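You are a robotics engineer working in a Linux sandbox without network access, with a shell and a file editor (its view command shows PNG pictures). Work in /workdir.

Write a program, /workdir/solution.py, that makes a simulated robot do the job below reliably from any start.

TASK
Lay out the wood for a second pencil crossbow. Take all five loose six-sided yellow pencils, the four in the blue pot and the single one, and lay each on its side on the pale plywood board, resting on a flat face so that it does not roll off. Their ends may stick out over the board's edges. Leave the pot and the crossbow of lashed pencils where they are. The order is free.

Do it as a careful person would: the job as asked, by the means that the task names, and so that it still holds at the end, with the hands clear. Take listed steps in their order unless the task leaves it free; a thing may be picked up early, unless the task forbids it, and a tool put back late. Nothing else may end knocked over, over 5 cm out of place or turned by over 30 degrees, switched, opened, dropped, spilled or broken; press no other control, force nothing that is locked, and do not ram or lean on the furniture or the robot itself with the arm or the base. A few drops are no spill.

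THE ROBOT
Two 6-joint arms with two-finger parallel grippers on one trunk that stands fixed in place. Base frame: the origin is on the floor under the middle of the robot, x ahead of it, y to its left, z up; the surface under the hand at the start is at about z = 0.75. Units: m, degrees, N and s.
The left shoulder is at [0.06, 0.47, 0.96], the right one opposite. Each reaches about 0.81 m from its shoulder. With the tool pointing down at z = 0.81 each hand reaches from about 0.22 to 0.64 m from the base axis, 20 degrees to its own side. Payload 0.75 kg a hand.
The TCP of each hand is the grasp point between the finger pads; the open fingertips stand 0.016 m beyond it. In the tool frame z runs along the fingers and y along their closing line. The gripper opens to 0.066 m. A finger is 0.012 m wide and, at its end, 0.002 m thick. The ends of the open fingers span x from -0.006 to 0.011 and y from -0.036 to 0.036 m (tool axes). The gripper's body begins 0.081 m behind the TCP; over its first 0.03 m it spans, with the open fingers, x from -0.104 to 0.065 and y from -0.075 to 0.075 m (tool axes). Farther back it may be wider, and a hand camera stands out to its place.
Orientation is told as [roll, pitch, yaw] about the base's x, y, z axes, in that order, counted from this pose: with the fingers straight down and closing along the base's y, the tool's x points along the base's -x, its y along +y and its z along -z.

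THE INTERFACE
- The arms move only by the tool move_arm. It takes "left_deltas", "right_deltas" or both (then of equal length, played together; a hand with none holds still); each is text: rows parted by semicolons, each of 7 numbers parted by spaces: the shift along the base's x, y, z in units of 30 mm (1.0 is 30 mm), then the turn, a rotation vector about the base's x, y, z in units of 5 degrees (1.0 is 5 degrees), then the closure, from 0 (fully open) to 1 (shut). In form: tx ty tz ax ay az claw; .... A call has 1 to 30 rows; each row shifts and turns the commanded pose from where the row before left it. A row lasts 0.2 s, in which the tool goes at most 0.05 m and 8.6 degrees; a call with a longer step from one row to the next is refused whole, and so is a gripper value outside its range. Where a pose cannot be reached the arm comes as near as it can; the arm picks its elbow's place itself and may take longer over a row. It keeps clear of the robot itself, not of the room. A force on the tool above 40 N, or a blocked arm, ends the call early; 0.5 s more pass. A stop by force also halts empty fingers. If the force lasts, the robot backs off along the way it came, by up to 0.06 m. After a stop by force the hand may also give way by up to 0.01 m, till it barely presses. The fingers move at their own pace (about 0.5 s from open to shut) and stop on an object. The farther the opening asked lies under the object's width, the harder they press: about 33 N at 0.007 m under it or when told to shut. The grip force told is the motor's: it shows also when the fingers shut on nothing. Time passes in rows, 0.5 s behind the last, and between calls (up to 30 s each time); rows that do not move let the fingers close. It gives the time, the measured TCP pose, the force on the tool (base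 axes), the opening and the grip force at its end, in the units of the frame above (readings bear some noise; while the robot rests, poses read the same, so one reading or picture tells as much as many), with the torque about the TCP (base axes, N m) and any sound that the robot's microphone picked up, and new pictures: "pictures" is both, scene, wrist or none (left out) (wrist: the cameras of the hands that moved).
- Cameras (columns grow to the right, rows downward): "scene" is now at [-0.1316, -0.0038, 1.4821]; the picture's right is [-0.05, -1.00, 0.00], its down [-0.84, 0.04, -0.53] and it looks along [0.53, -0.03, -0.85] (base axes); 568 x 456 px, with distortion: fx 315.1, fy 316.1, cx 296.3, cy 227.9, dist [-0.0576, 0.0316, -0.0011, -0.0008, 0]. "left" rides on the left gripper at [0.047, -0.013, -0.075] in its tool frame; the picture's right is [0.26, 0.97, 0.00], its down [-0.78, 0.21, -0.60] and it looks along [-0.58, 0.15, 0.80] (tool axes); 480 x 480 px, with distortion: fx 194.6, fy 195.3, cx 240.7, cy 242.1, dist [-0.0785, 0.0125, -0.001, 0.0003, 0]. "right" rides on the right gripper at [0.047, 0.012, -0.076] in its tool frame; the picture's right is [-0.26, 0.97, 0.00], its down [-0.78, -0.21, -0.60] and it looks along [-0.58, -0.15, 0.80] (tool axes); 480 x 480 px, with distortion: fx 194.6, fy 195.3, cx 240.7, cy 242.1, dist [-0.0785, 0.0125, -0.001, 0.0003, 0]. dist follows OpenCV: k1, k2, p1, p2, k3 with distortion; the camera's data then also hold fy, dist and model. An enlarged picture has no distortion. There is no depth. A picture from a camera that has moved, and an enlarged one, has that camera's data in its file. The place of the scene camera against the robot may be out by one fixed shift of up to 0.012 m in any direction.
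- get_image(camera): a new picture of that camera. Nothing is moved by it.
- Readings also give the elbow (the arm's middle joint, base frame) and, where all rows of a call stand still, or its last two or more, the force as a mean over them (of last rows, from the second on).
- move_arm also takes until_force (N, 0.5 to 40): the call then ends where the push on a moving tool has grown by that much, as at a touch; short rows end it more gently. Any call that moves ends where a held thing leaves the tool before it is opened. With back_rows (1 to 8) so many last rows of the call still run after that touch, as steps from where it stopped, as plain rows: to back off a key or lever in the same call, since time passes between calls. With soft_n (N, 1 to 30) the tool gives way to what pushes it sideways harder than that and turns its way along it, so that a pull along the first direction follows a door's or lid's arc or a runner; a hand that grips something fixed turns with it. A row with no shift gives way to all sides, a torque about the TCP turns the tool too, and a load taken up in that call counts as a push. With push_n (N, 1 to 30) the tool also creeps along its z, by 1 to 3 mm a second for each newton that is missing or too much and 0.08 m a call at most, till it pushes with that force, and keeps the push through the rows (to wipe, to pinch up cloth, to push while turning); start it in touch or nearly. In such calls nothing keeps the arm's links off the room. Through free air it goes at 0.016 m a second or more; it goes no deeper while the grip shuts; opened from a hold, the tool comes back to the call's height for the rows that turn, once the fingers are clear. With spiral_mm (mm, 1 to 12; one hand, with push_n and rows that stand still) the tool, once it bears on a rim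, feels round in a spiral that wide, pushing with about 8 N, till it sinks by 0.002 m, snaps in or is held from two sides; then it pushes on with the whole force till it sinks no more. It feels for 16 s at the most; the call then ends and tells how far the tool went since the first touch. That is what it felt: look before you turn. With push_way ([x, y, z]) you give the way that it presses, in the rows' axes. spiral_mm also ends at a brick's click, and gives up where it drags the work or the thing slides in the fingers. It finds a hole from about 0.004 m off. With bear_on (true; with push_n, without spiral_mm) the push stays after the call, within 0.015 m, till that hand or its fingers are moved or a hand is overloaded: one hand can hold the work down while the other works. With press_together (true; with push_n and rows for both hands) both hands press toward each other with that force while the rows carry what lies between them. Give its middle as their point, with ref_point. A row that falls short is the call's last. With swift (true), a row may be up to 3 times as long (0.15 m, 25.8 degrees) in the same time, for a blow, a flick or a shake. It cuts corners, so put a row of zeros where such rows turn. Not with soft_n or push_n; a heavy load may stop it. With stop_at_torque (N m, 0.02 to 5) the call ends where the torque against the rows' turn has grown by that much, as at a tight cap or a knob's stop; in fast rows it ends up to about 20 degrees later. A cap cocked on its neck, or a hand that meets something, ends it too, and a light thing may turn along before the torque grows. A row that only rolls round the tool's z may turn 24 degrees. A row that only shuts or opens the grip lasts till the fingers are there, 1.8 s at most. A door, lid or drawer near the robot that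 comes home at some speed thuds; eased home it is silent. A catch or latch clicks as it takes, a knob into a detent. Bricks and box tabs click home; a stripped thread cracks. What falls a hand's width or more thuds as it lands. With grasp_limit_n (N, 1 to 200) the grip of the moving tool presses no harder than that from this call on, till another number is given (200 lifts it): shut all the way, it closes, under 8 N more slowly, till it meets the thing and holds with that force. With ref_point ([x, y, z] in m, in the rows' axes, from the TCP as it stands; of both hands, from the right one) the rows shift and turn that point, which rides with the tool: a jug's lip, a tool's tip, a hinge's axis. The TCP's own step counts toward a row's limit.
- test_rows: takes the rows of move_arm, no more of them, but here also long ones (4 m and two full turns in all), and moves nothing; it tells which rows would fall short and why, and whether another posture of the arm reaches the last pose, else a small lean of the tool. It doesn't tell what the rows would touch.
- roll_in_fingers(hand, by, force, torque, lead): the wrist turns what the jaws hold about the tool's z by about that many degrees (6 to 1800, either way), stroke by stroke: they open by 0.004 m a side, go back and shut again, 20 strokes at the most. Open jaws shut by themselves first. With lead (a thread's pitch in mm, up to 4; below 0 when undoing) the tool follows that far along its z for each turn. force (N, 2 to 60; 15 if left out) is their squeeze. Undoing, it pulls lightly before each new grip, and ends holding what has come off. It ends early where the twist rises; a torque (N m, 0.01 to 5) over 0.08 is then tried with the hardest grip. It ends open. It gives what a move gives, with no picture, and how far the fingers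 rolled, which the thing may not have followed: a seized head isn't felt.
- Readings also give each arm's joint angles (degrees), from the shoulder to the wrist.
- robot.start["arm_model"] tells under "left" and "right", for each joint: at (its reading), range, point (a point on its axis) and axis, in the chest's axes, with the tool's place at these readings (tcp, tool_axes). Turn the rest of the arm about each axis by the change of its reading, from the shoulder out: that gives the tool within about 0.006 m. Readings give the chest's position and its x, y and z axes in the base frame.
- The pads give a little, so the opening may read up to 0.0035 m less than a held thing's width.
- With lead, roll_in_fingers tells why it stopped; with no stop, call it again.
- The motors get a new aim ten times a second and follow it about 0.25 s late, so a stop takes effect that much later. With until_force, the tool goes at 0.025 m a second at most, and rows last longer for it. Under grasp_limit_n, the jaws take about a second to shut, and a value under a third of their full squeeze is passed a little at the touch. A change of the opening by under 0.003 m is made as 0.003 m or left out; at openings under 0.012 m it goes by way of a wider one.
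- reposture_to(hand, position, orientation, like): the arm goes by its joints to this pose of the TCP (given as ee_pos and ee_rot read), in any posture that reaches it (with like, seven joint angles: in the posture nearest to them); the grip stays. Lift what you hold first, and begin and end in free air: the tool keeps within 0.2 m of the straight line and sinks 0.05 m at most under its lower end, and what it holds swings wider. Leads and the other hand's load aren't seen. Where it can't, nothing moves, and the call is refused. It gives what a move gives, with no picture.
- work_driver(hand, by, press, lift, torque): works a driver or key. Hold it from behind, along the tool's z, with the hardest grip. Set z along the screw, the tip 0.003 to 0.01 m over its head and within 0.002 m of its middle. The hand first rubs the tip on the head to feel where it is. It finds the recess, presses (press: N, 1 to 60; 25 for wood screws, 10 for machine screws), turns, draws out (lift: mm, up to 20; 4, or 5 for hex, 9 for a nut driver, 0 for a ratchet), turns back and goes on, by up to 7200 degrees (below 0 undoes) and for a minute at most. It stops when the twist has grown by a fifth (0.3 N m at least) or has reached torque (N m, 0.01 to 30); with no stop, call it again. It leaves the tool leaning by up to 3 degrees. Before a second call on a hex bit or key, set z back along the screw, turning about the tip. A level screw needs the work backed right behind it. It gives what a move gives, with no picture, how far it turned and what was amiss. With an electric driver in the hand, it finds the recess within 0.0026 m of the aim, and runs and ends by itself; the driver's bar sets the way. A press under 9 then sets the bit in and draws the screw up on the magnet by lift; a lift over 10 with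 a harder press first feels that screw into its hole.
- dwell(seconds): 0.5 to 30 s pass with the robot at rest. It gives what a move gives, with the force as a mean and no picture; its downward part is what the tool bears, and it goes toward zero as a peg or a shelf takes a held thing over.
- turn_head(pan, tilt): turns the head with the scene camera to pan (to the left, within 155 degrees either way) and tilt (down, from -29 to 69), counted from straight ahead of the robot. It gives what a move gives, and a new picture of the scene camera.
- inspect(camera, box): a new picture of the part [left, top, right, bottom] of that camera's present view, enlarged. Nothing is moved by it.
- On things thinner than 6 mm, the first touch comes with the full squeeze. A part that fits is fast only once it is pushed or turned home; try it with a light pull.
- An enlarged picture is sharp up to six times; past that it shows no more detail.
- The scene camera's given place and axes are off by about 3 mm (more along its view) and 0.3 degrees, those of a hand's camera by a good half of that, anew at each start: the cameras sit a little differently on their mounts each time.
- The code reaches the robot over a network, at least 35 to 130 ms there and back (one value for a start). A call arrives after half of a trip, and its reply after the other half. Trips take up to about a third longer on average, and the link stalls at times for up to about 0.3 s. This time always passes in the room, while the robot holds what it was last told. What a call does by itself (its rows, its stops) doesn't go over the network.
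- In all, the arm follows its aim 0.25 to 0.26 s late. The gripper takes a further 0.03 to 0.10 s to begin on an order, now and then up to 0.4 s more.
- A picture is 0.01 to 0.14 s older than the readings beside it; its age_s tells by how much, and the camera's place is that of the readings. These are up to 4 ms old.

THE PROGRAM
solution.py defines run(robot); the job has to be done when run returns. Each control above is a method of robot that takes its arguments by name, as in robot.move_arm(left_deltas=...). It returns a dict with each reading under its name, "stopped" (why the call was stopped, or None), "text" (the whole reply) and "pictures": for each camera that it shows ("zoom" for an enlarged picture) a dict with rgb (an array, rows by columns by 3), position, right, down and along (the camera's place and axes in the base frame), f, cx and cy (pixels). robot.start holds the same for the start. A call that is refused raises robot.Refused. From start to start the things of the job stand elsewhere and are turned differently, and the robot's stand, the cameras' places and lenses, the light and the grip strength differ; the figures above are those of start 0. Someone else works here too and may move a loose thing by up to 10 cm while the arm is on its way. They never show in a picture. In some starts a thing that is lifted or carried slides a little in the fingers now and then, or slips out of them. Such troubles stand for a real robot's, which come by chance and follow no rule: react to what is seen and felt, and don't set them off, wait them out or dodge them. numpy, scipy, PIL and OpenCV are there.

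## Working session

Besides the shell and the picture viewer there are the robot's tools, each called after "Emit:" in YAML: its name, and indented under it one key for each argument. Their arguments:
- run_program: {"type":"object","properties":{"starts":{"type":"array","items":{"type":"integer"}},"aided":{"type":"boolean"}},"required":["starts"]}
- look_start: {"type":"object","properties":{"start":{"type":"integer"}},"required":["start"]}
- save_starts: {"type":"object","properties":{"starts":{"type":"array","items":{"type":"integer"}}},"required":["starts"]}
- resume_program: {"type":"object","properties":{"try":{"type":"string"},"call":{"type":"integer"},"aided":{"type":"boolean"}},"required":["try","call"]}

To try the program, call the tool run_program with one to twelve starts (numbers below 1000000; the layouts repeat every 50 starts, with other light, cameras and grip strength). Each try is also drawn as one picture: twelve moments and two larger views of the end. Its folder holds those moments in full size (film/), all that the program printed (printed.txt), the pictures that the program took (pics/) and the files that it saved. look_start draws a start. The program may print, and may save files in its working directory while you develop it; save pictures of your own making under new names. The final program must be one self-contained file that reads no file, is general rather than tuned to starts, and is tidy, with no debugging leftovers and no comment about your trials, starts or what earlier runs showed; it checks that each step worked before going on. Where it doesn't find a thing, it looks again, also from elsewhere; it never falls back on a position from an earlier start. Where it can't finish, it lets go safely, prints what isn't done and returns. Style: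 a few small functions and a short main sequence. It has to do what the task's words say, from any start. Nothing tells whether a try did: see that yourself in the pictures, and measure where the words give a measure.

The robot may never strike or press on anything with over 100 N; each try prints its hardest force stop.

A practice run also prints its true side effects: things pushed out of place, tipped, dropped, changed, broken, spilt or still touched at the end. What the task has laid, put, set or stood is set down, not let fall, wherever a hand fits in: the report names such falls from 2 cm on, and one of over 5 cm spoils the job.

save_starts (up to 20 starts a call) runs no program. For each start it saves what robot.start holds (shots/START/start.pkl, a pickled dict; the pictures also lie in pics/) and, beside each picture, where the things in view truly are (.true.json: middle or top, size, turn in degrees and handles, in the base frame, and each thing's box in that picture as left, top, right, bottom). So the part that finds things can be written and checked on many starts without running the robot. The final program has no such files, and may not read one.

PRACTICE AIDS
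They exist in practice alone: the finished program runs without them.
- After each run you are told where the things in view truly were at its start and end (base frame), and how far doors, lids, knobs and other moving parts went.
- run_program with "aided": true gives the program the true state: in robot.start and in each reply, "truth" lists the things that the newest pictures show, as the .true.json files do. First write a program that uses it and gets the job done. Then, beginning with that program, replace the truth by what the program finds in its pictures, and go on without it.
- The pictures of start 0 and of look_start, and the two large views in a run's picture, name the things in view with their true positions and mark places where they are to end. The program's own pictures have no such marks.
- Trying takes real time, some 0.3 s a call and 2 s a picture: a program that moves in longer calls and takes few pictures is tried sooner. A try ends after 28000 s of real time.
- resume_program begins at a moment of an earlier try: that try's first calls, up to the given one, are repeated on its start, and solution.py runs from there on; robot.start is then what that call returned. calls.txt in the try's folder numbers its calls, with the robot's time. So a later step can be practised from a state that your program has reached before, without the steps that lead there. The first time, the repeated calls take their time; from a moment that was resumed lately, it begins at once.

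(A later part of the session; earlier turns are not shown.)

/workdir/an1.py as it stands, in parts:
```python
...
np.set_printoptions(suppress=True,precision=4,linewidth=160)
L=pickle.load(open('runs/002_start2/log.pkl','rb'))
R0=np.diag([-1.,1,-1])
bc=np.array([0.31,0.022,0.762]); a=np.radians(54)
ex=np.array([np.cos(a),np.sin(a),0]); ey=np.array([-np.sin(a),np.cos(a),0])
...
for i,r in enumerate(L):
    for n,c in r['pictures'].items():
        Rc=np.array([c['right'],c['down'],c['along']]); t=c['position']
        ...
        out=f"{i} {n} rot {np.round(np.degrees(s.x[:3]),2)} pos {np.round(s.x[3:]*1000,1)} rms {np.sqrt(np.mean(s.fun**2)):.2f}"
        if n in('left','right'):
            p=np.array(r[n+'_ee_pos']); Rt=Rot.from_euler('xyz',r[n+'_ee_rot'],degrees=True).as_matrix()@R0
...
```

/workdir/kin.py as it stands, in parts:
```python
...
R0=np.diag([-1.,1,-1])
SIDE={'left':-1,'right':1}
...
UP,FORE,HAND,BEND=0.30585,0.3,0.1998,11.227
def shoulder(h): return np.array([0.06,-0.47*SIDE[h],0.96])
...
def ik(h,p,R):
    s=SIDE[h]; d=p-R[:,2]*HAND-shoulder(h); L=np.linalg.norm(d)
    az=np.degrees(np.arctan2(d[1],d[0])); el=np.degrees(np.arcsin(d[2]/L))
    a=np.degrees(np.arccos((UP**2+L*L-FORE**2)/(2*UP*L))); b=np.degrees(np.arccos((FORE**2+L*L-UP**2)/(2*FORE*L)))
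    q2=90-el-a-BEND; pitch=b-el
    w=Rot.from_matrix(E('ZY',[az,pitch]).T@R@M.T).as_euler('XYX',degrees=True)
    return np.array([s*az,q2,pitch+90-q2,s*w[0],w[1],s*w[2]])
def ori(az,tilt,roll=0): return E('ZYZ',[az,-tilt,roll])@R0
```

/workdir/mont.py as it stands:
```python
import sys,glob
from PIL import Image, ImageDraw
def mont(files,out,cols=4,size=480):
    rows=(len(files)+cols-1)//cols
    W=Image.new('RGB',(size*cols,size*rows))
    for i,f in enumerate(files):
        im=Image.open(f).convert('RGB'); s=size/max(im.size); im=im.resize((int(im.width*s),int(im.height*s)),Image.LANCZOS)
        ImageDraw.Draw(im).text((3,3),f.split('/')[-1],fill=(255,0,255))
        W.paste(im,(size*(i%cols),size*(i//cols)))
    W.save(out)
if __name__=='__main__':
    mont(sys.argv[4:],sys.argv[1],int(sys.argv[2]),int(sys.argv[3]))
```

```bash
cd /workdir; grep -E "^(rep|dwell|servo|right h|right j)" runs/003_start10/printed.txt | sed -E 's/qc \[[^]]*\] qm/qm/' | head -45; ls runs/003_start10/pics | tail -16; sed -i "s#runs/002_start2#runs/003_start10#; s/0.31,0.022,0.762/0.329,-0.06,0.762/; s/radians(54)/radians(121)/; s/r\['pictures'\].items/r.get('pictures',{}).items/; s/if n in('left','right')/if n in('left','right') and n+'_ee_pos' in r/" an1.py; python3 an1.py | cut -c1-200; python3 mont.py m1.png 3 560 runs/003_start10/pics/06*_left.png runs/003_start10/pics/*zoom.png
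```

```text
rep qm-qc [ 0.39  1.26 -0.21 -0.09  0.17  0.29] err [ 2.  -1.5 -4.2] [11.0, -1.9, 7.7] None 2.2
rep qm-qc [-0.23  0.24  0.96  0.15 -0.29  0.19] err [ 0.4 -2.2 -7.2] [-12.5, -20.1, -7.0] None 4.3
rep qm-qc [-0.24  0.38 -0.02  0.17  0.15  0.02] err [ 0.9 -1.6 -3.4] [1.4, 2.7, 4.9] None 5.4
dwell qm-qc [-0.22  0.34  0.26  0.18 -0.1   0.05] err [ 0.5 -1.8 -4.5] [2.1, 1.2, 6.0] None 7.0
dwell qm-qc [-0.18  0.45  0.37  0.16 -0.11  0.09] err [-0.1 -2.1 -6. ] [0.2, -1.4, 2.6] None 12.5
servo0 qm-qc [-0.21  0.97  0.14  0.23  0.31  0.15] err [-0.4 -0.8 -3.6] [-4.3, -8.9, 0.2] None 13.3
servo1 qm-qc [-0.25  1.46 -0.05  0.3   0.51  0.1 ] err [-0.1 -0.3 -3.6] [-4.7, -9.0, -2.2] None 14.0
servo2 qm-qc [-0.15  1.87 -0.11 -0.02  0.44 -0.05] err [ 0.3  0.  -3.5] [6.3, 6.4, -0.2] None 14.8
servo0 qm-qc [-0.21  2.44 -0.07  0.11  0.33 -0.44] err [ 0.1 -0.3 -5.4] [10.5, 18.6, 0.1] None 15.9
servo1 qm-qc [-0.21  2.87  0.28  0.13  0.04 -0.24] err [-0.5 -0.7 -5.8] [3.7, 4.9, -7.5] None 16.7
servo2 qm-qc [-0.17  2.79  0.57  0.12  0.03  0.  ] err [-0.7 -0.6 -0.8] [0.5, 0.4, -8.2] None 17.4
servo0 qm-qc [ 0.24  2.58  0.61 -0.09  0.11  0.65] err [-2.9  1.6  1.7] [3.6, 6.6, -4.7] None 18.6
servo1 qm-qc [0.14 2.3  0.63 0.   0.07 0.23] err [ 0.6 -0.1  2.4] [-2.1, -1.4, -6.2] None 19.3
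servo2 qm-qc [ 0.02  2.02  0.64  0.16 -0.15 -0.22] err [1.  0.4 2.6] [4.3, 9.2, -2.5] None 20.1
servo0 qm-qc [ 0.04  1.14  0.9   0.21 -0.21  0.  ] err [-0.6  0.3  6.7] [-5.1, -7.9, -3.3] None 21.0
servo1 qm-qc [ 0.01  0.32  0.91  0.3  -0.19  0.16] err [0.3 0.4 7.6] [-12.9, -15.5, -2.4] None 21.8
servo2 qm-qc [-0.04  0.35  0.84  0.09 -0.17  0.15] err [ 1.  -0.6  0.1] [-12.8, -17.3, -1.6] None 22.5
servo0 qm-qc [-0.23  0.9   0.11  0.04  0.09 -0.33] err [ 2.7  0.3 -1.3] [5.0, 6.7, 4.8] None 23.7
servo1 qm-qc [-0.15  1.46 -0.14 -0.09  0.38 -0.43] err [-0.5 -0.2 -3.8] [6.8, 9.3, 2.2] None 24.4
servo2 qm-qc [-0.03  2.05 -0.25 -0.21  0.49  0.02] err [-0.8  0.  -4.9] [7.2, 10.3, 0.0] None 25.2
servo0 qm-qc [ 0.19  2.82 -0.49 -0.17  0.57  0.33] err [-1.6  1.4 -4.9] [11.4, 18.7, 0.0] None 26.1
servo1 qm-qc [ 0.1   2.96 -0.45  0.01  0.49  0.1 ] err [ 0.2  0.  -1.5] [10.0, 14.9, -3.0] None 26.9
servo2 qm-qc [-0.01  2.54  0.08  0.15 -0.01 -0.25] err [ 0.3 -0.6  1.1] [11.1, 18.6, -0.1] None 27.6
servo0 qm-qc [-0.09  0.2   1.04 -0.05 -0.24  0.04] err [ 0.4 -1.9 15.6] [-9.9, -16.8, -2.7] None 28.6
servo1 qm-qc [-0.16  0.29  0.74  0.17 -0.32  0.02] err [0.7 1.2 0.8] [-12.0, -18.4, -2.0] None 29.6
servo2 qm-qc [-0.18  0.56  0.21  0.06 -0.06  0.12] err [1.1 0.7 0.3] [-4.7, -6.9, 1.0] None 30.3
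servo0 qm-qc [-0.18  0.48  0.63  0.04  0.1   0.02] err [-1.  -1.9 -1.6] [-11.3, -18.7, -3.1] None 31.3
servo1 qm-qc [-0.13  0.58  0.39  0.03  0.33 -0.02] err [-0.4  0.4  0.2] [-12.3, -19.3, -1.2] None 32.0
servo2 qm-qc [-0.07  0.77 -0.02  0.03  0.65 -0.07] err [-0.2  0.6  0.3] [-5.1, -10.0, 0.7] None 32.8
servo0 qm-qc [ 0.12  2.74 -0.18 -0.05  0.24  0.05] err [ -1.4   0.7 -17. ] [13.0, 19.4, -1.0] None 33.7
servo1 qm-qc [ 0.14  2.49  0.32 -0.06 -0.01 -0.04] err [-0.3 -0.2 -0.3] [8.2, 14.1, -3.0] None 34.7
servo2 qm-qc [ 0.15  2.39  0.51 -0.06 -0.1  -0.13] err [-0.3 -0.3 -0.1] [8.8, 14.1, -2.8] None 35.4
servo0 qm-qc [ 0.1   2.55  0.89  0.02 -0.13 -0.19] err [ 0.1 -0.1 -3.5] [-0.8, 0.9, -8.3] None 36.6
servo1 qm-qc [ 0.06  2.7   0.49  0.02  0.22 -0.03] err [0.6 0.2 0.7] [1.4, 2.2, -6.5] None 37.3
servo2 qm-qc [0.04 2.55 0.18 0.13 0.19 0.24] err [0.6 1.3 3. ] [13.3, 20.2, 1.7] None 38.1
servo0 qm-qc [-0.01  1.57  0.44  0.08 -0.11  0.2 ] err [ 0.1 -1.   7.7] [9.7, 15.0, 1.1] None 39.2
servo1 qm-qc [-0.06  0.28  1.11  0.13 -0.29  0.14] err [-0.5 -1.3  8.4] [-9.6, -14.1, -2.8] None 40.0
servo2 qm-qc [-0.1  -0.02  1.32  0.05 -0.49  0.01] err [ 0.6 -0.4  1.8] [-11.2, -17.0, -1.4] None 40.7
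servo0 qm-qc [-0.2   0.07  0.29  0.08 -0.05 -0.2 ] err [2.2 2.  4.5] [1.6, 2.3, 4.6] None 41.8
servo1 qm-qc [-0.18  0.35 -0.05  0.07  0.2  -0.28] err [ 0.1  0.3 -0.9] [3.3, 2.7, 5.3] None 42.6
servo2 qm-qc [-0.15  0.61 -0.13  0.05  0.32 -0.35] err [-0.4 -0.2 -2. ] [-1.4, -2.2, 2.4] None 43.4
servo0 qm-qc [-0.11  1.89  0.52  0.06 -0.   -0.4 ] err [ -2.1  -2.4 -15. ] [-0.3, -1.6, -3.0] None 44.3
servo1 qm-qc [-0.08  2.46  0.83  0.02 -0.09  0.04] err [-0.8 -0.9 -7. ] [5.6, 8.1, -4.7] None 45.3
servo2 qm-qc [-0.02  2.47  0.69  0.   -0.06  0.3 ] err [0.1 1.  0.5] [6.5, 9.6, -3.6] None 46.0
servo0 qm-qc [0.05 2.52 0.1  0.16 0.17 0.31] err [-0.   2.1  2.6] [-2.9, -2.1, -7.3] None 47.2
066_right.json
066_right.png
072_left.json
072_left.png
074_scene.json
074_scene.png
075_zoom.json
075_zoom.png
076_zoom.json
076_zoom.png
078_zoom.json
078_zoom.png
079_zoom.json
079_zoom.png
080_zoom.json
080_zoom.png
0 scene rot [-2.29 -0.24 -0.94] pos [ 17.5  38.  -35.7] rms 1.10
0 right rot [-2.45  4.96 -5.79] pos [  98.1  247.9 -310.6] rms 0.00 tcp err [  89.7  240.2 -313.6] rot(tool) [2.4 5.  5.8] cam in tool [ 0.0481  0.013  -0.0754]
0 left rot [-1.85  3.1   2.26] pos [-0.8  1.8  9. ] rms 8.72 tcp err [-5.5  1.   6.2] rot(tool) [ 1.9  3.1 -2.2] cam in tool [ 0.046  -0.0127 -0.0751]
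8 right rot [-2.3  -4.32  7.77] pos [1.6 3.1 0.2] rms 0.68 tcp err [2.5 5.  1.5] rot(tool) [ 4.9 -0.2 -7.7] cam in tool [ 0.047   0.0135 -0.0754]
11 right rot [-1.79 -4.43  7.81] pos [ 1.4  2.1 -0.6] rms 0.27 tcp err [2.4 4.6 1. ] rot(tool) [ 4.8 -0.7 -7.8] cam in tool [ 0.0469  0.0132 -0.0757]
14 right rot [-2.45 -4.37  7.74] pos [1.8 3.6 0.4] rms 0.82 tcp err [2.6 5.2 1.6] rot(tool) [ 4.9 -0.  -7.8] cam in tool [ 0.047   0.0134 -0.0756]
17 right rot [-2.49 -4.27  7.71] pos [1.4 2.9 0.8] rms 1.50 tcp err [2.3 4.5 2. ] rot(tool) [ 4.9 -0.  -7.7] cam in tool [ 0.047   0.0136 -0.0753]
20 right rot [-2.3  -4.22  7.81] pos [1.7 3.1 0.2] rms 0.45 tcp err [2.6 4.9 1.5] rot(tool) [ 4.9 -0.2 -7.8] cam in tool [ 0.0471  0.0133 -0.075 ]
23 right rot [-2.3  -4.23  8.07] pos [ 2.7  3.  -0.1] rms 0.27 tcp err [3.2 5.1 1.1] rot(tool) [ 4.8 -0.1 -8.1] cam in tool [ 0.0475  0.0137 -0.0753]
26 right rot [-2.41 -4.2   7.75] pos [1.9 3.4 0.5] rms 0.73 tcp err [2.7 5.  1.7] rot(tool) [ 4.8 -0.  -7.8] cam in tool [ 0.0469  0.0135 -0.0755]
29 right rot [-2.42 -4.13  7.48] pos [1.9 3.7 0.3] rms 4.87 tcp err [2.7 5.1 1.4] rot(tool) [ 4.8  0.  -7.5] cam in tool [ 0.0471  0.0134 -0.0751]
32 right rot [-2.32 -4.26  7.78] pos [ 1.9  3.1 -0.1] rms 0.53 tcp err [2.7 4.9 1.2] rot(tool) [ 4.9 -0.1 -7.8] cam in tool [ 0.047   0.0135 -0.0755]
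35 right rot [-2.21 -4.47  7.39] pos [0.9 2.8 0.2] rms 0.29 tcp err [2.2 4.6 1.7] rot(tool) [ 4.9 -0.3 -7.4] cam in tool [ 0.047   0.0134 -0.0756]
38 right rot [-2.4  -4.38  7.75] pos [ 1.4  3.1 -0. ] rms 0.68 tcp err [2.4 4.8 1.2] rot(tool) [ 4.9 -0.1 -7.8] cam in tool [ 0.0466  0.0134 -0.0755]
41 right rot [-2.19 -4.41  8.01] pos [1.2 2.8 0.5] rms 1.49 tcp err [2.2 4.9 1.9] rot(tool) [ 5.  -0.3 -8. ] cam in tool [ 0.047   0.0135 -0.0755]
44 right rot [-2.36 -4.29  7.75] pos [ 2.1  3.2 -0.1] rms 0.71 tcp err [3.  5.  1.2] rot(tool) [ 4.9 -0.1 -7.8] cam in tool [ 0.0471  0.0136 -0.0753]
47 right rot [-2.35 -4.19  7.79] pos [3.1 6.  1.8] rms 1.60 tcp err [2.7 5.8 1.5] rot(tool) [ 4.5  1.6 -7.8] cam in tool [ 0.0467  0.0132 -0.0754]
50 right rot [-2.41 -4.33  7.73] pos [1.7 3.5 0.2] rms 0.97 tcp err [2.5 5.2 1.4] rot(tool) [ 4.9 -0.1 -7.8] cam in tool [ 0.0472  0.0132 -0.0752]
53 right rot [-2.05 -4.27  7.8 ] pos [-0.  -0.1 -1.3] rms 0.28 tcp err [2.5 3.5 1.4] rot(tool) [ 4.3 -2.  -7.8] cam in tool [ 0.0475  0.0132 -0.0752]
56 right rot [-2.56 -4.33  7.74] pos [ 1.7  3.8 -0.3] rms 0.99 tcp err [2.5 5.4 0.9] rot(tool) [ 5.   0.  -7.8] cam in tool [ 0.0471  0.0133 -0.0752]
61 left rot [-2.17  4.37  2.23] pos [-1.4  0.8 10.3] rms 0.76
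63 scene rot [-0.91  1.24 -0.73] pos [ 29.2  20.3 -12.6] rms 0.91
65 zoom rot [-2.76  0.92 -1.16] pos [ 26.1  48.  -15. ] rms 0.97
68 zoom rot [-3.04  1.22 -1.2 ] pos [ 31.2  51.8 -14.7] rms 0.61Traceback (most recent call last):
  File "/workdir/mont.py", line 12, in <module>
    mont(sys.argv[4:],sys.argv[1],int(sys.argv[2]),int(sys.argv[3]))
    ~~~~^^^^^^^^^^^^^^^^^^^^^^^^^^^^^^^^^^^^^^^^^^^^^^^^^^^^^^^^^^^^
  File "/workdir/mont.py", line 7, in mont
    im=Image.open(f).convert('RGB'); s=size/max(im.size); im=im.resize((int(im.width*s),int(im.height*s)),Image.LANCZOS)
       ~~~~~~~~~~^^^
    fp = builtins.open(filename, "rb")
FileNotFoundError: [Errno 2] No such file or directory: 'runs/003_start10/pics/06*_left.png'
```

View /workdir/m1.png

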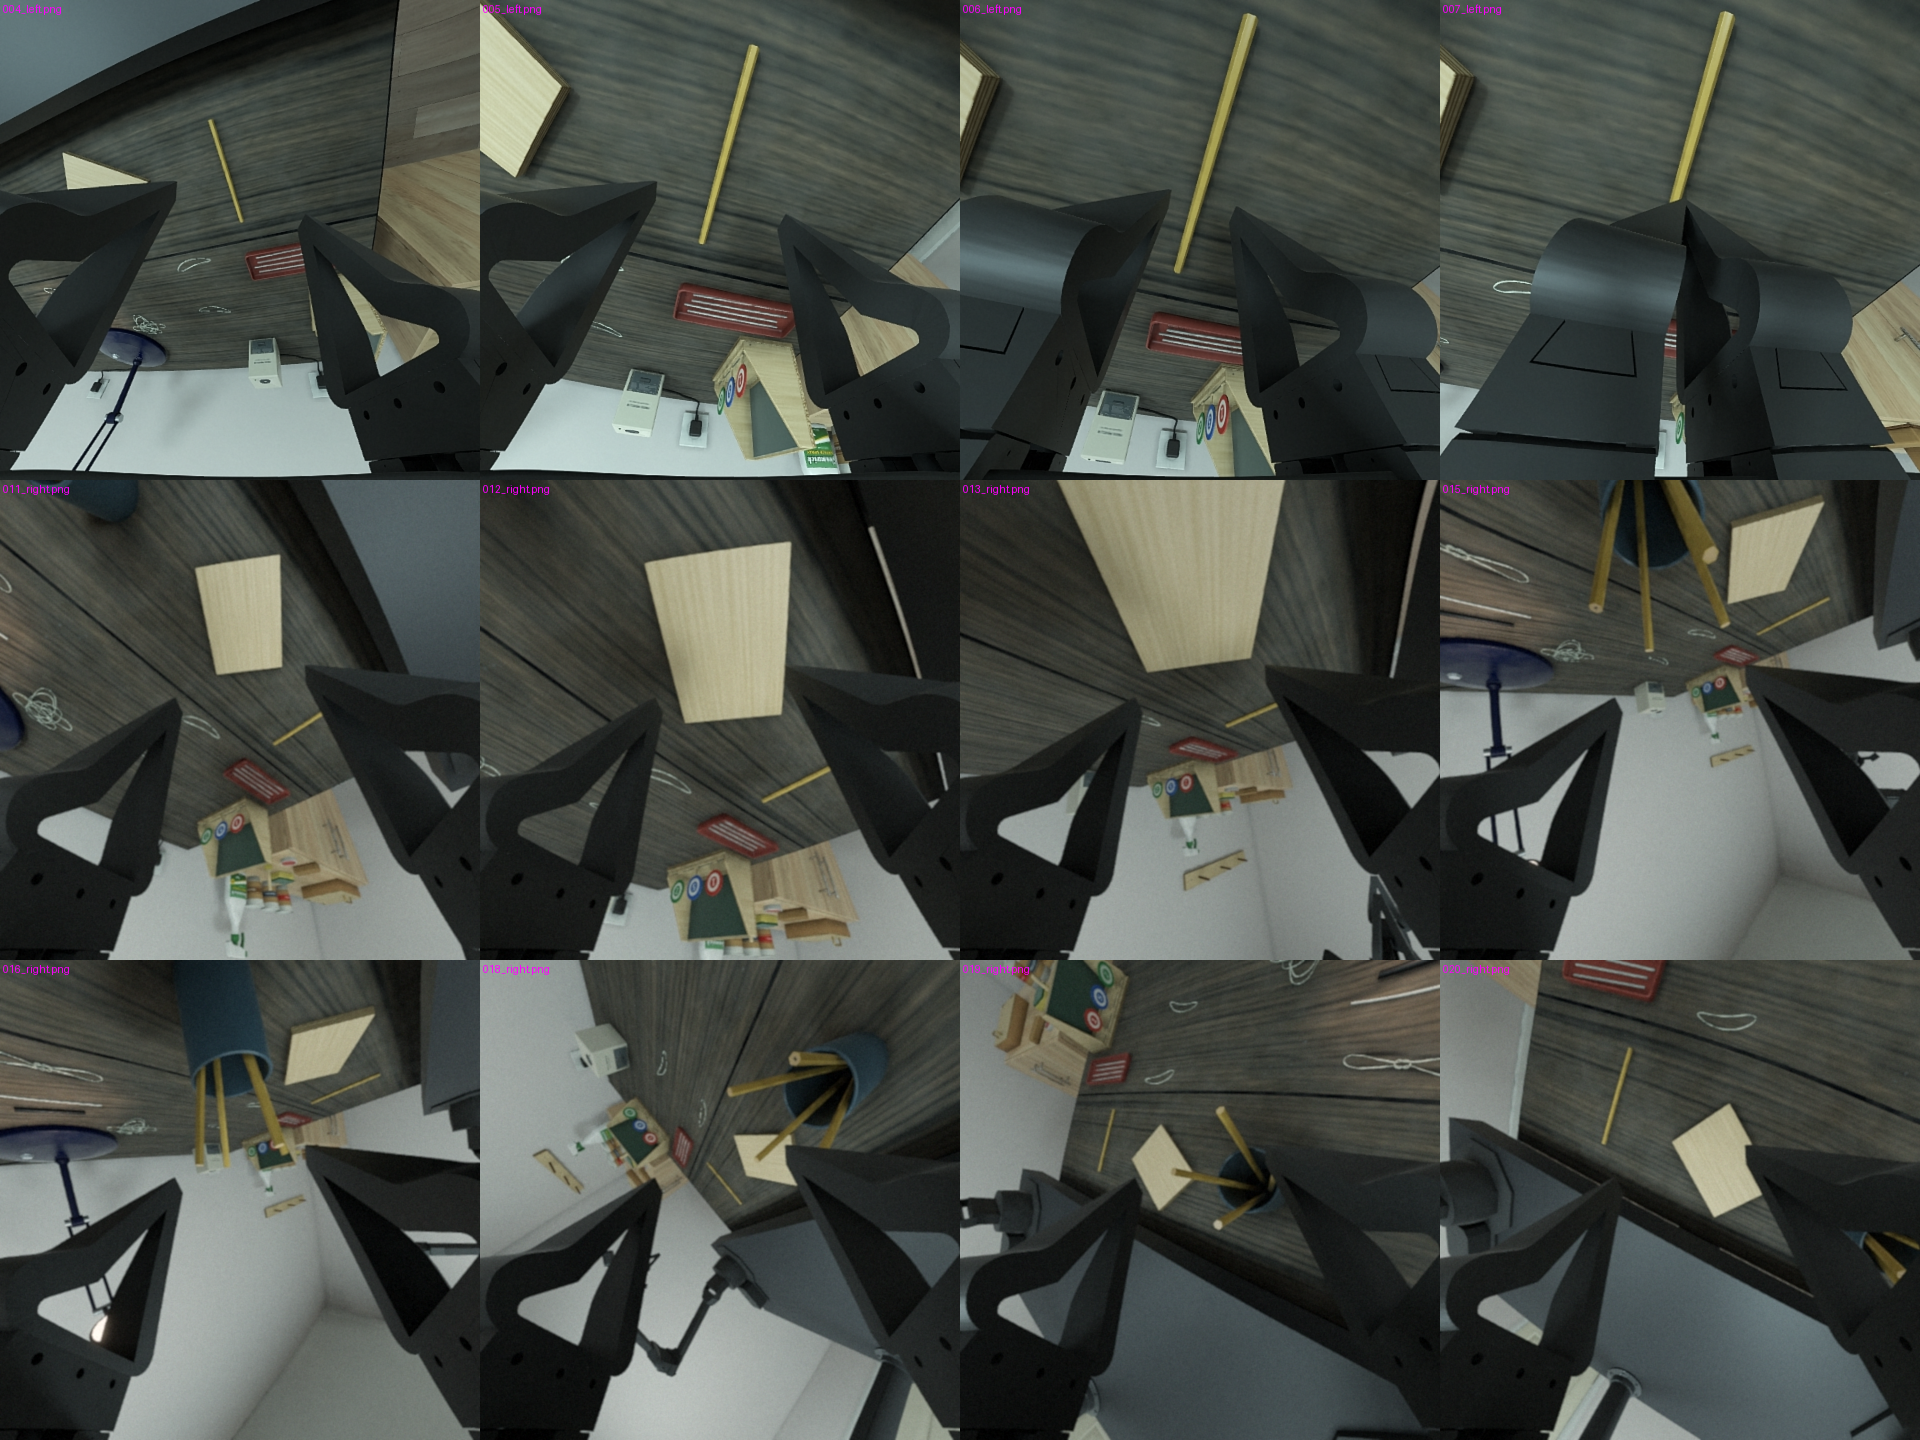

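```bash
cd /workdir; python3 mont.py m2.png 3 520 runs/003_start10/pics/072_left.png runs/003_start10/pics/*zoom.png
```

```text
(no output)
```

View /workdir/m2.png

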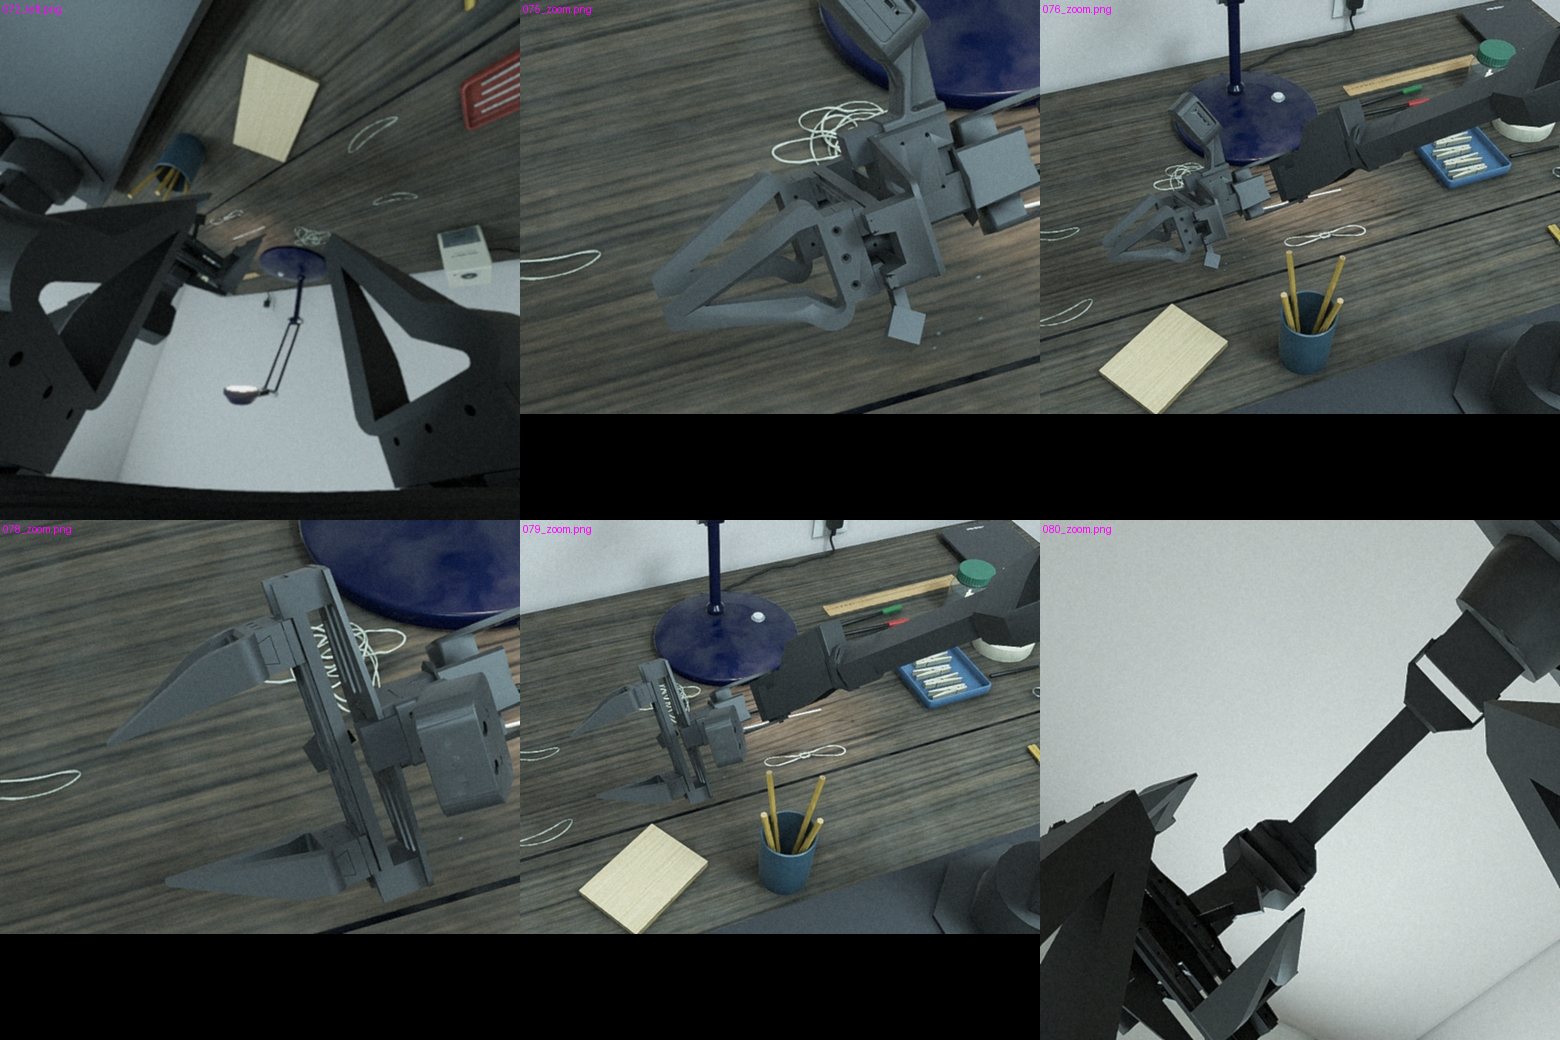

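```bash
cd /workdir
cat kin.py > solution.py; cat >> solution.py <<'E'
LOG=[]
LO=np.array([-175,-104,2,-175,-105,-175.])+6; HI=np.array([175,70,160,175,126,175.])-6
def run(robot):
    r=robot.start
    def rep(h,p,R):
        p=np.array(p,float); q=ik(h,p,R)
        try: r=robot.reposture_to(hand=h,position=list(p),orientation=list(Rot.from_matrix(R@R0).as_euler('xyz',degrees=True)),like=list(np.insert(q,2,0)))
        except robot.Refused as e: print('refused',e); return
        return r
    T={t['name']:t for t in r['truth']}
    pot=np.array(T['pencil pot']['centre']); bd=np.array(T['plywood board']['centre'])
    rng=np.random.default_rng(0)
    for h,o,N in(('right','left',24),('left','right',14)):
        rep(o,[0.3,-0.5*SIDE[o],1.05],ori(0,0))
        n=0
        while n<N:
            p=np.array([rng.uniform(0.22,0.45),-SIDE[h]*rng.uniform(-0.15,0.3),rng.uniform(0.98,1.08) if h=='right' else rng.uniform(0.93,1.05)])
            if h=='left' and p[1]<0: continue
            R=ori(SIDE[h]*rng.uniform(-10,130),rng.uniform(0,80),rng.uniform(-180,180))
            if np.linalg.norm(p-R[:,2]*HAND-shoulder(h))>0.58: continue
            q=ik(h,p,R)
            if (q<LO).any() or (q>HI).any(): continue
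            d=R.T@(bd-p)-[0.047,0,-0.075]; d/=np.linalg.norm(d)
            if d@[0.05,0,1]<0.975: continue
            r=rep(h,p,R)
            if r is None: continue
            r=robot.dwell(seconds=0.5)
            r['pictures']=robot.get_image(camera=h)['pictures']; LOG.append(r); n+=1
    pickle.dump([robot.start]+LOG,open('log.pkl','wb'))
E
```

```text
(no output)
```

Emit:
run_program:
  starts: [10,1,3]
  aided: true

```text
start 10: the program ran to its end; ended at 143 s after 116 calls; force stops 0; side effects: none; picture: runs/004_start10/film.png
truly, at the start (base frame, m): yellow pencil middle [0.279, -0.277, 0.84], turned -90.0 degrees; plywood board middle [0.329, -0.06, 0.756], turned 121.0 degrees; yellow pencil middle [0.297, -0.242, 0.84], turned -90.0 degrees; yellow pencil middle [0.261, -0.223, 0.84], turned -90.0 degrees; yellow pencil middle [0.243, -0.258, 0.84], turned -90.0 degrees; yellow pencil middle [0.29, 0.2, 0.754], turned -90.0 degrees; pencil pot middle [0.27, -0.25, 0.8], turned -90.0 degrees; rubber band middle [0.458, 0.059, 0.751]; knotted rubber band middle [0.467, -0.405, 0.751]; knotted rubber band middle [0.474, -0.344, 0.751]; white plastic dart middle [0.563, -0.37, 0.751], turned -90.0 degrees; pen barrel middle [0.599, -0.368, 0.754], turned 93.0 degrees; rubber band middle [0.632, 0.05, 0.751]; spare plastic dart middle [0.468, 0.283, 0.756], turned -88.0 degrees; spare plastic dart middle [0.483, 0.283, 0.756], turned -89.0 degrees; spare plastic dart middle [0.498, 0.274, 0.756], turned -90.0 degrees
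truly, at the end (base frame, m): yellow pencil middle [0.279, -0.277, 0.84], turned -90.0 degrees; plywood board middle [0.329, -0.06, 0.756], turned 121.0 degrees; yellow pencil middle [0.297, -0.242, 0.84], turned -90.0 degrees; yellow pencil middle [0.261, -0.223, 0.84], turned -90.0 degrees; yellow pencil middle [0.243, -0.258, 0.84], turned -90.0 degrees; yellow pencil middle [0.29, 0.2, 0.754], turned -90.0 degrees; rubber band middle [0.458, 0.059, 0.751]; knotted rubber band middle [0.467, -0.405, 0.751]; pencil pot middle [0.27, -0.25, 0.8], turned -90.0 degrees; pencil crossbow middle [0.268, -0.815, 0.76], turned -90.0 degrees; clothes peg lever middle [0.514, -0.678, 0.759], turned to -0.0 degrees (shut 0.0, open 19.0); clothes peg middle [0.522, -0.675, 0.759], turned -90.0 degrees; clothes peg middle [0.542, -0.68, 0.759], turned -90.0 degrees; white plastic dart middle [0.563, -0.37, 0.751], turned -90.0 degrees; clothes peg lever middle [0.551, -0.677, 0.759], turned to -0.0 degrees (shut 0.0, open 19.0); clothes peg lever middle [0.571, -0.68, 0.759], turned to -0.0 degrees (shut 0.0, open 19.0)
truly, parts that move: lamp head turns from -50 (shut) to 25 (open) degrees: 0 at the start, 0 to 0 on the way, 0 at the end; red target paddle turns from 0 (shut) to 92 (open) degrees: -0 at the start, -0 to -0 on the way, -0 at the end; clothes peg lever turns from 0 (shut) to 19 (open) degrees: -0 at the start, -0 to -0 on the way, -0 at the end; clothes peg lever turns from 0 (shut) to 19 (open) degrees: -0 at the start, -0 to -0 on the way, -0 at the end; clothes peg lever turns from 0 (shut) to 19 (open) degrees: -0 at the start, -0 to -0 on the way, -0 at the end; clothes peg lever turns from 0 (shut) to 19 (open) degrees: -0 at the start, -0 to -0 on the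 way, -0 at the end; blue target paddle turns from 0 (shut) to 92 (open) degrees: -0 at the start, -0 to -0 on the way, -0 at the end

start 1: the program ran to its end; ended at 128 s after 116 calls; force stops 0; side effects: none; picture: runs/004_start1/film.png
truly, at the start (base frame, m): yellow pencil middle [0.328, -0.227, 0.84], turned -90.0 degrees; plywood board middle [0.342, 0.104, 0.756], turned -72.0 degrees; yellow pencil middle [0.347, -0.192, 0.84], turned -90.0 degrees; yellow pencil middle [0.311, -0.173, 0.84], turned -90.0 degrees; yellow pencil middle [0.293, -0.208, 0.84], turned -90.0 degrees; yellow pencil middle [0.34, 0.25, 0.754], turned -90.0 degrees; pencil pot middle [0.32, -0.2, 0.8], turned -90.0 degrees; rubber band middle [0.509, 0.109, 0.751]; knotted rubber band middle [0.524, -0.294, 0.751]; knotted rubber band middle [0.517, -0.355, 0.751]; spare plastic dart middle [0.518, 0.333, 0.756], turned -88.0 degrees; white plastic dart middle [0.613, -0.32, 0.751], turned -90.0 degrees; spare plastic dart middle [0.533, 0.333, 0.756], turned -89.0 degrees; spare plastic dart middle [0.548, 0.324, 0.756], turned -90.0 degrees; red dart tray middle [0.54, 0.33, 0.758], turned -90.0 degrees; spare plastic dart middle [0.562, 0.331, 0.756], turned -91.0 degrees
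truly, at the end (base frame, m): yellow pencil middle [0.328, -0.227, 0.84], turned -90.0 degrees; plywood board middle [0.342, 0.104, 0.756], turned -72.0 degrees; yellow pencil middle [0.347, -0.192, 0.84], turned -90.0 degrees; yellow pencil middle [0.311, -0.173, 0.84], turned -90.0 degrees; yellow pencil middle [0.293, -0.208, 0.84], turned -90.0 degrees; yellow pencil middle [0.34, 0.25, 0.754], turned -90.0 degrees; rubber band middle [0.509, 0.109, 0.751]; spare plastic dart middle [0.518, 0.333, 0.756], turned -88.0 degrees; spare plastic dart middle [0.533, 0.333, 0.756], turned -89.0 degrees; red dart tray middle [0.54, 0.33, 0.758], turned -90.0 degrees; spare plastic dart middle [0.548, 0.324, 0.756], turned -90.0 degrees; spare plastic dart middle [0.562, 0.331, 0.756], turned -91.0 degrees; pencil crossbow middle [0.318, -0.765, 0.76], turned -90.0 degrees; pencil pot middle [0.32, -0.2, 0.8], turned -90.0 degrees; knotted rubber band middle [0.517, -0.355, 0.751]; clothes peg lever middle [0.564, -0.628, 0.759], turned to -0.0 degrees (shut 0.0, open 19.0)
truly, parts that move: red target paddle turns from 0 (shut) to 92 (open) degrees: -0 at the start, -0 to -0 on the way, -0 at the end; lamp head turns from -50 (shut) to 25 (open) degrees: 0 at the start, 0 to 0 on the way, 0 at the end; clothes peg lever turns from 0 (shut) to 19 (open) degrees: -0 at the start, -0 to -0 on the way, -0 at the end; blue target paddle turns from 0 (shut) to 92 (open) degrees: -0 at the start, -0 to -0 on the way, -0 at the end; clothes peg trigger turns from 0 (shut) to 19 (open) degrees: -0 at the start, -0 to -0 on the way, -0 at the end; clothes peg lever turns from 0 (shut) to 19 (open) degrees: -0 at the start, -0 to -0 on the way, -0 at the end; clothes peg lever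 turns from 0 (shut) to 19 (open) degrees: -0 at the start, -0 to -0 on the way, -0 at the end

start 3: the program ran to its end; ended at 137 s after 116 calls; force stops 0; side effects: none; picture: runs/004_start3/film.png
truly, at the start (base frame, m): yellow pencil middle [0.278, -0.227, 0.84], turned -90.0 degrees; plywood board middle [0.343, -0.012, 0.756], turned -59.0 degrees; yellow pencil middle [0.297, -0.192, 0.84], turned -90.0 degrees; yellow pencil middle [0.261, -0.173, 0.84], turned -90.0 degrees; yellow pencil middle [0.243, -0.208, 0.84], turned -90.0 degrees; yellow pencil middle [0.29, 0.25, 0.754], turned -90.0 degrees; knotted rubber band middle [0.474, -0.294, 0.751]; knotted rubber band middle [0.467, -0.355, 0.751]; pencil pot middle [0.27, -0.2, 0.8], turned -90.0 degrees; white plastic dart middle [0.563, -0.32, 0.751], turned -90.0 degrees; pen barrel middle [0.599, -0.318, 0.754], turned 93.0 degrees; lamp head middle [0.678, -0.306, 1.219], turned to 0.0 degrees (shut -50.0, open 25.0); rubber band middle [0.459, 0.109, 0.751]; rubber band middle [0.686, -0.172, 0.752]; lamp arm middle [0.828, -0.307, 1.075], turned to 0.0 degrees (shut -25.0, open 35.0); clothes peg lever middle [0.514, -0.628, 0.759], turned to -0.0 degrees (shut 0.0, open 19.0)
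truly, at the end (base frame, m): yellow pencil middle [0.278, -0.227, 0.84], turned -90.0 degrees; plywood board middle [0.343, -0.012, 0.756], turned -59.0 degrees; yellow pencil middle [0.297, -0.192, 0.84], turned -90.0 degrees; yellow pencil middle [0.261, -0.173, 0.84], turned -90.0 degrees; yellow pencil middle [0.243, -0.208, 0.84], turned -90.0 degrees; yellow pencil middle [0.29, 0.25, 0.754], turned -90.0 degrees; rubber band middle [0.459, 0.109, 0.751]; red dart tray middle [0.49, 0.33, 0.758], turned -90.0 degrees; spare plastic dart middle [0.498, 0.324, 0.756], turned -90.0 degrees; spare plastic dart middle [0.512, 0.331, 0.756], turned -91.0 degrees; pencil crossbow middle [0.268, -0.765, 0.76], turned -90.0 degrees; knotted rubber band middle [0.467, -0.355, 0.751]; clothes peg lever middle [0.514, -0.628, 0.759], turned to -0.0 degrees (shut 0.0, open 19.0); pencil pot middle [0.27, -0.2, 0.8], turned -90.0 degrees; clothes peg middle [0.522, -0.625, 0.759], turned -90.0 degrees; clothes peg middle [0.542, -0.63, 0.759], turned -90.0 degrees
truly, parts that move: lamp head turns from -50 (shut) to 25 (open) degrees: 0 at the start, 0 to 0 on the way, 0 at the end; lamp arm turns from -25 (shut) to 35 (open) degrees: 0 at the start, 0 to 0 on the way, 0 at the end; clothes peg lever turns from 0 (shut) to 19 (open) degrees: -0 at the start, -0 to -0 on the way, -0 at the end; red target paddle turns from 0 (shut) to 92 (open) degrees: -0 at the start, -0 to -0 on the way, -0 at the end; clothes peg lever turns from 0 (shut) to 19 (open) degrees: -0 at the start, -0 to -0 on the way, -0 at the end; clothes peg lever turns from 0 (shut) to 19 (open) degrees: -0 at the start, -0 to -0 on the way, -0 at the end; clothes peg lever turns from 0 (shut) to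 19 (open) degrees: -0 at the start, -0 to -0 on the way, -0 at the end; blue target paddle turns from 0 (shut) to 92 (open) degrees: -0 at the start, -0 to -0 on the way, -0 at the end
```

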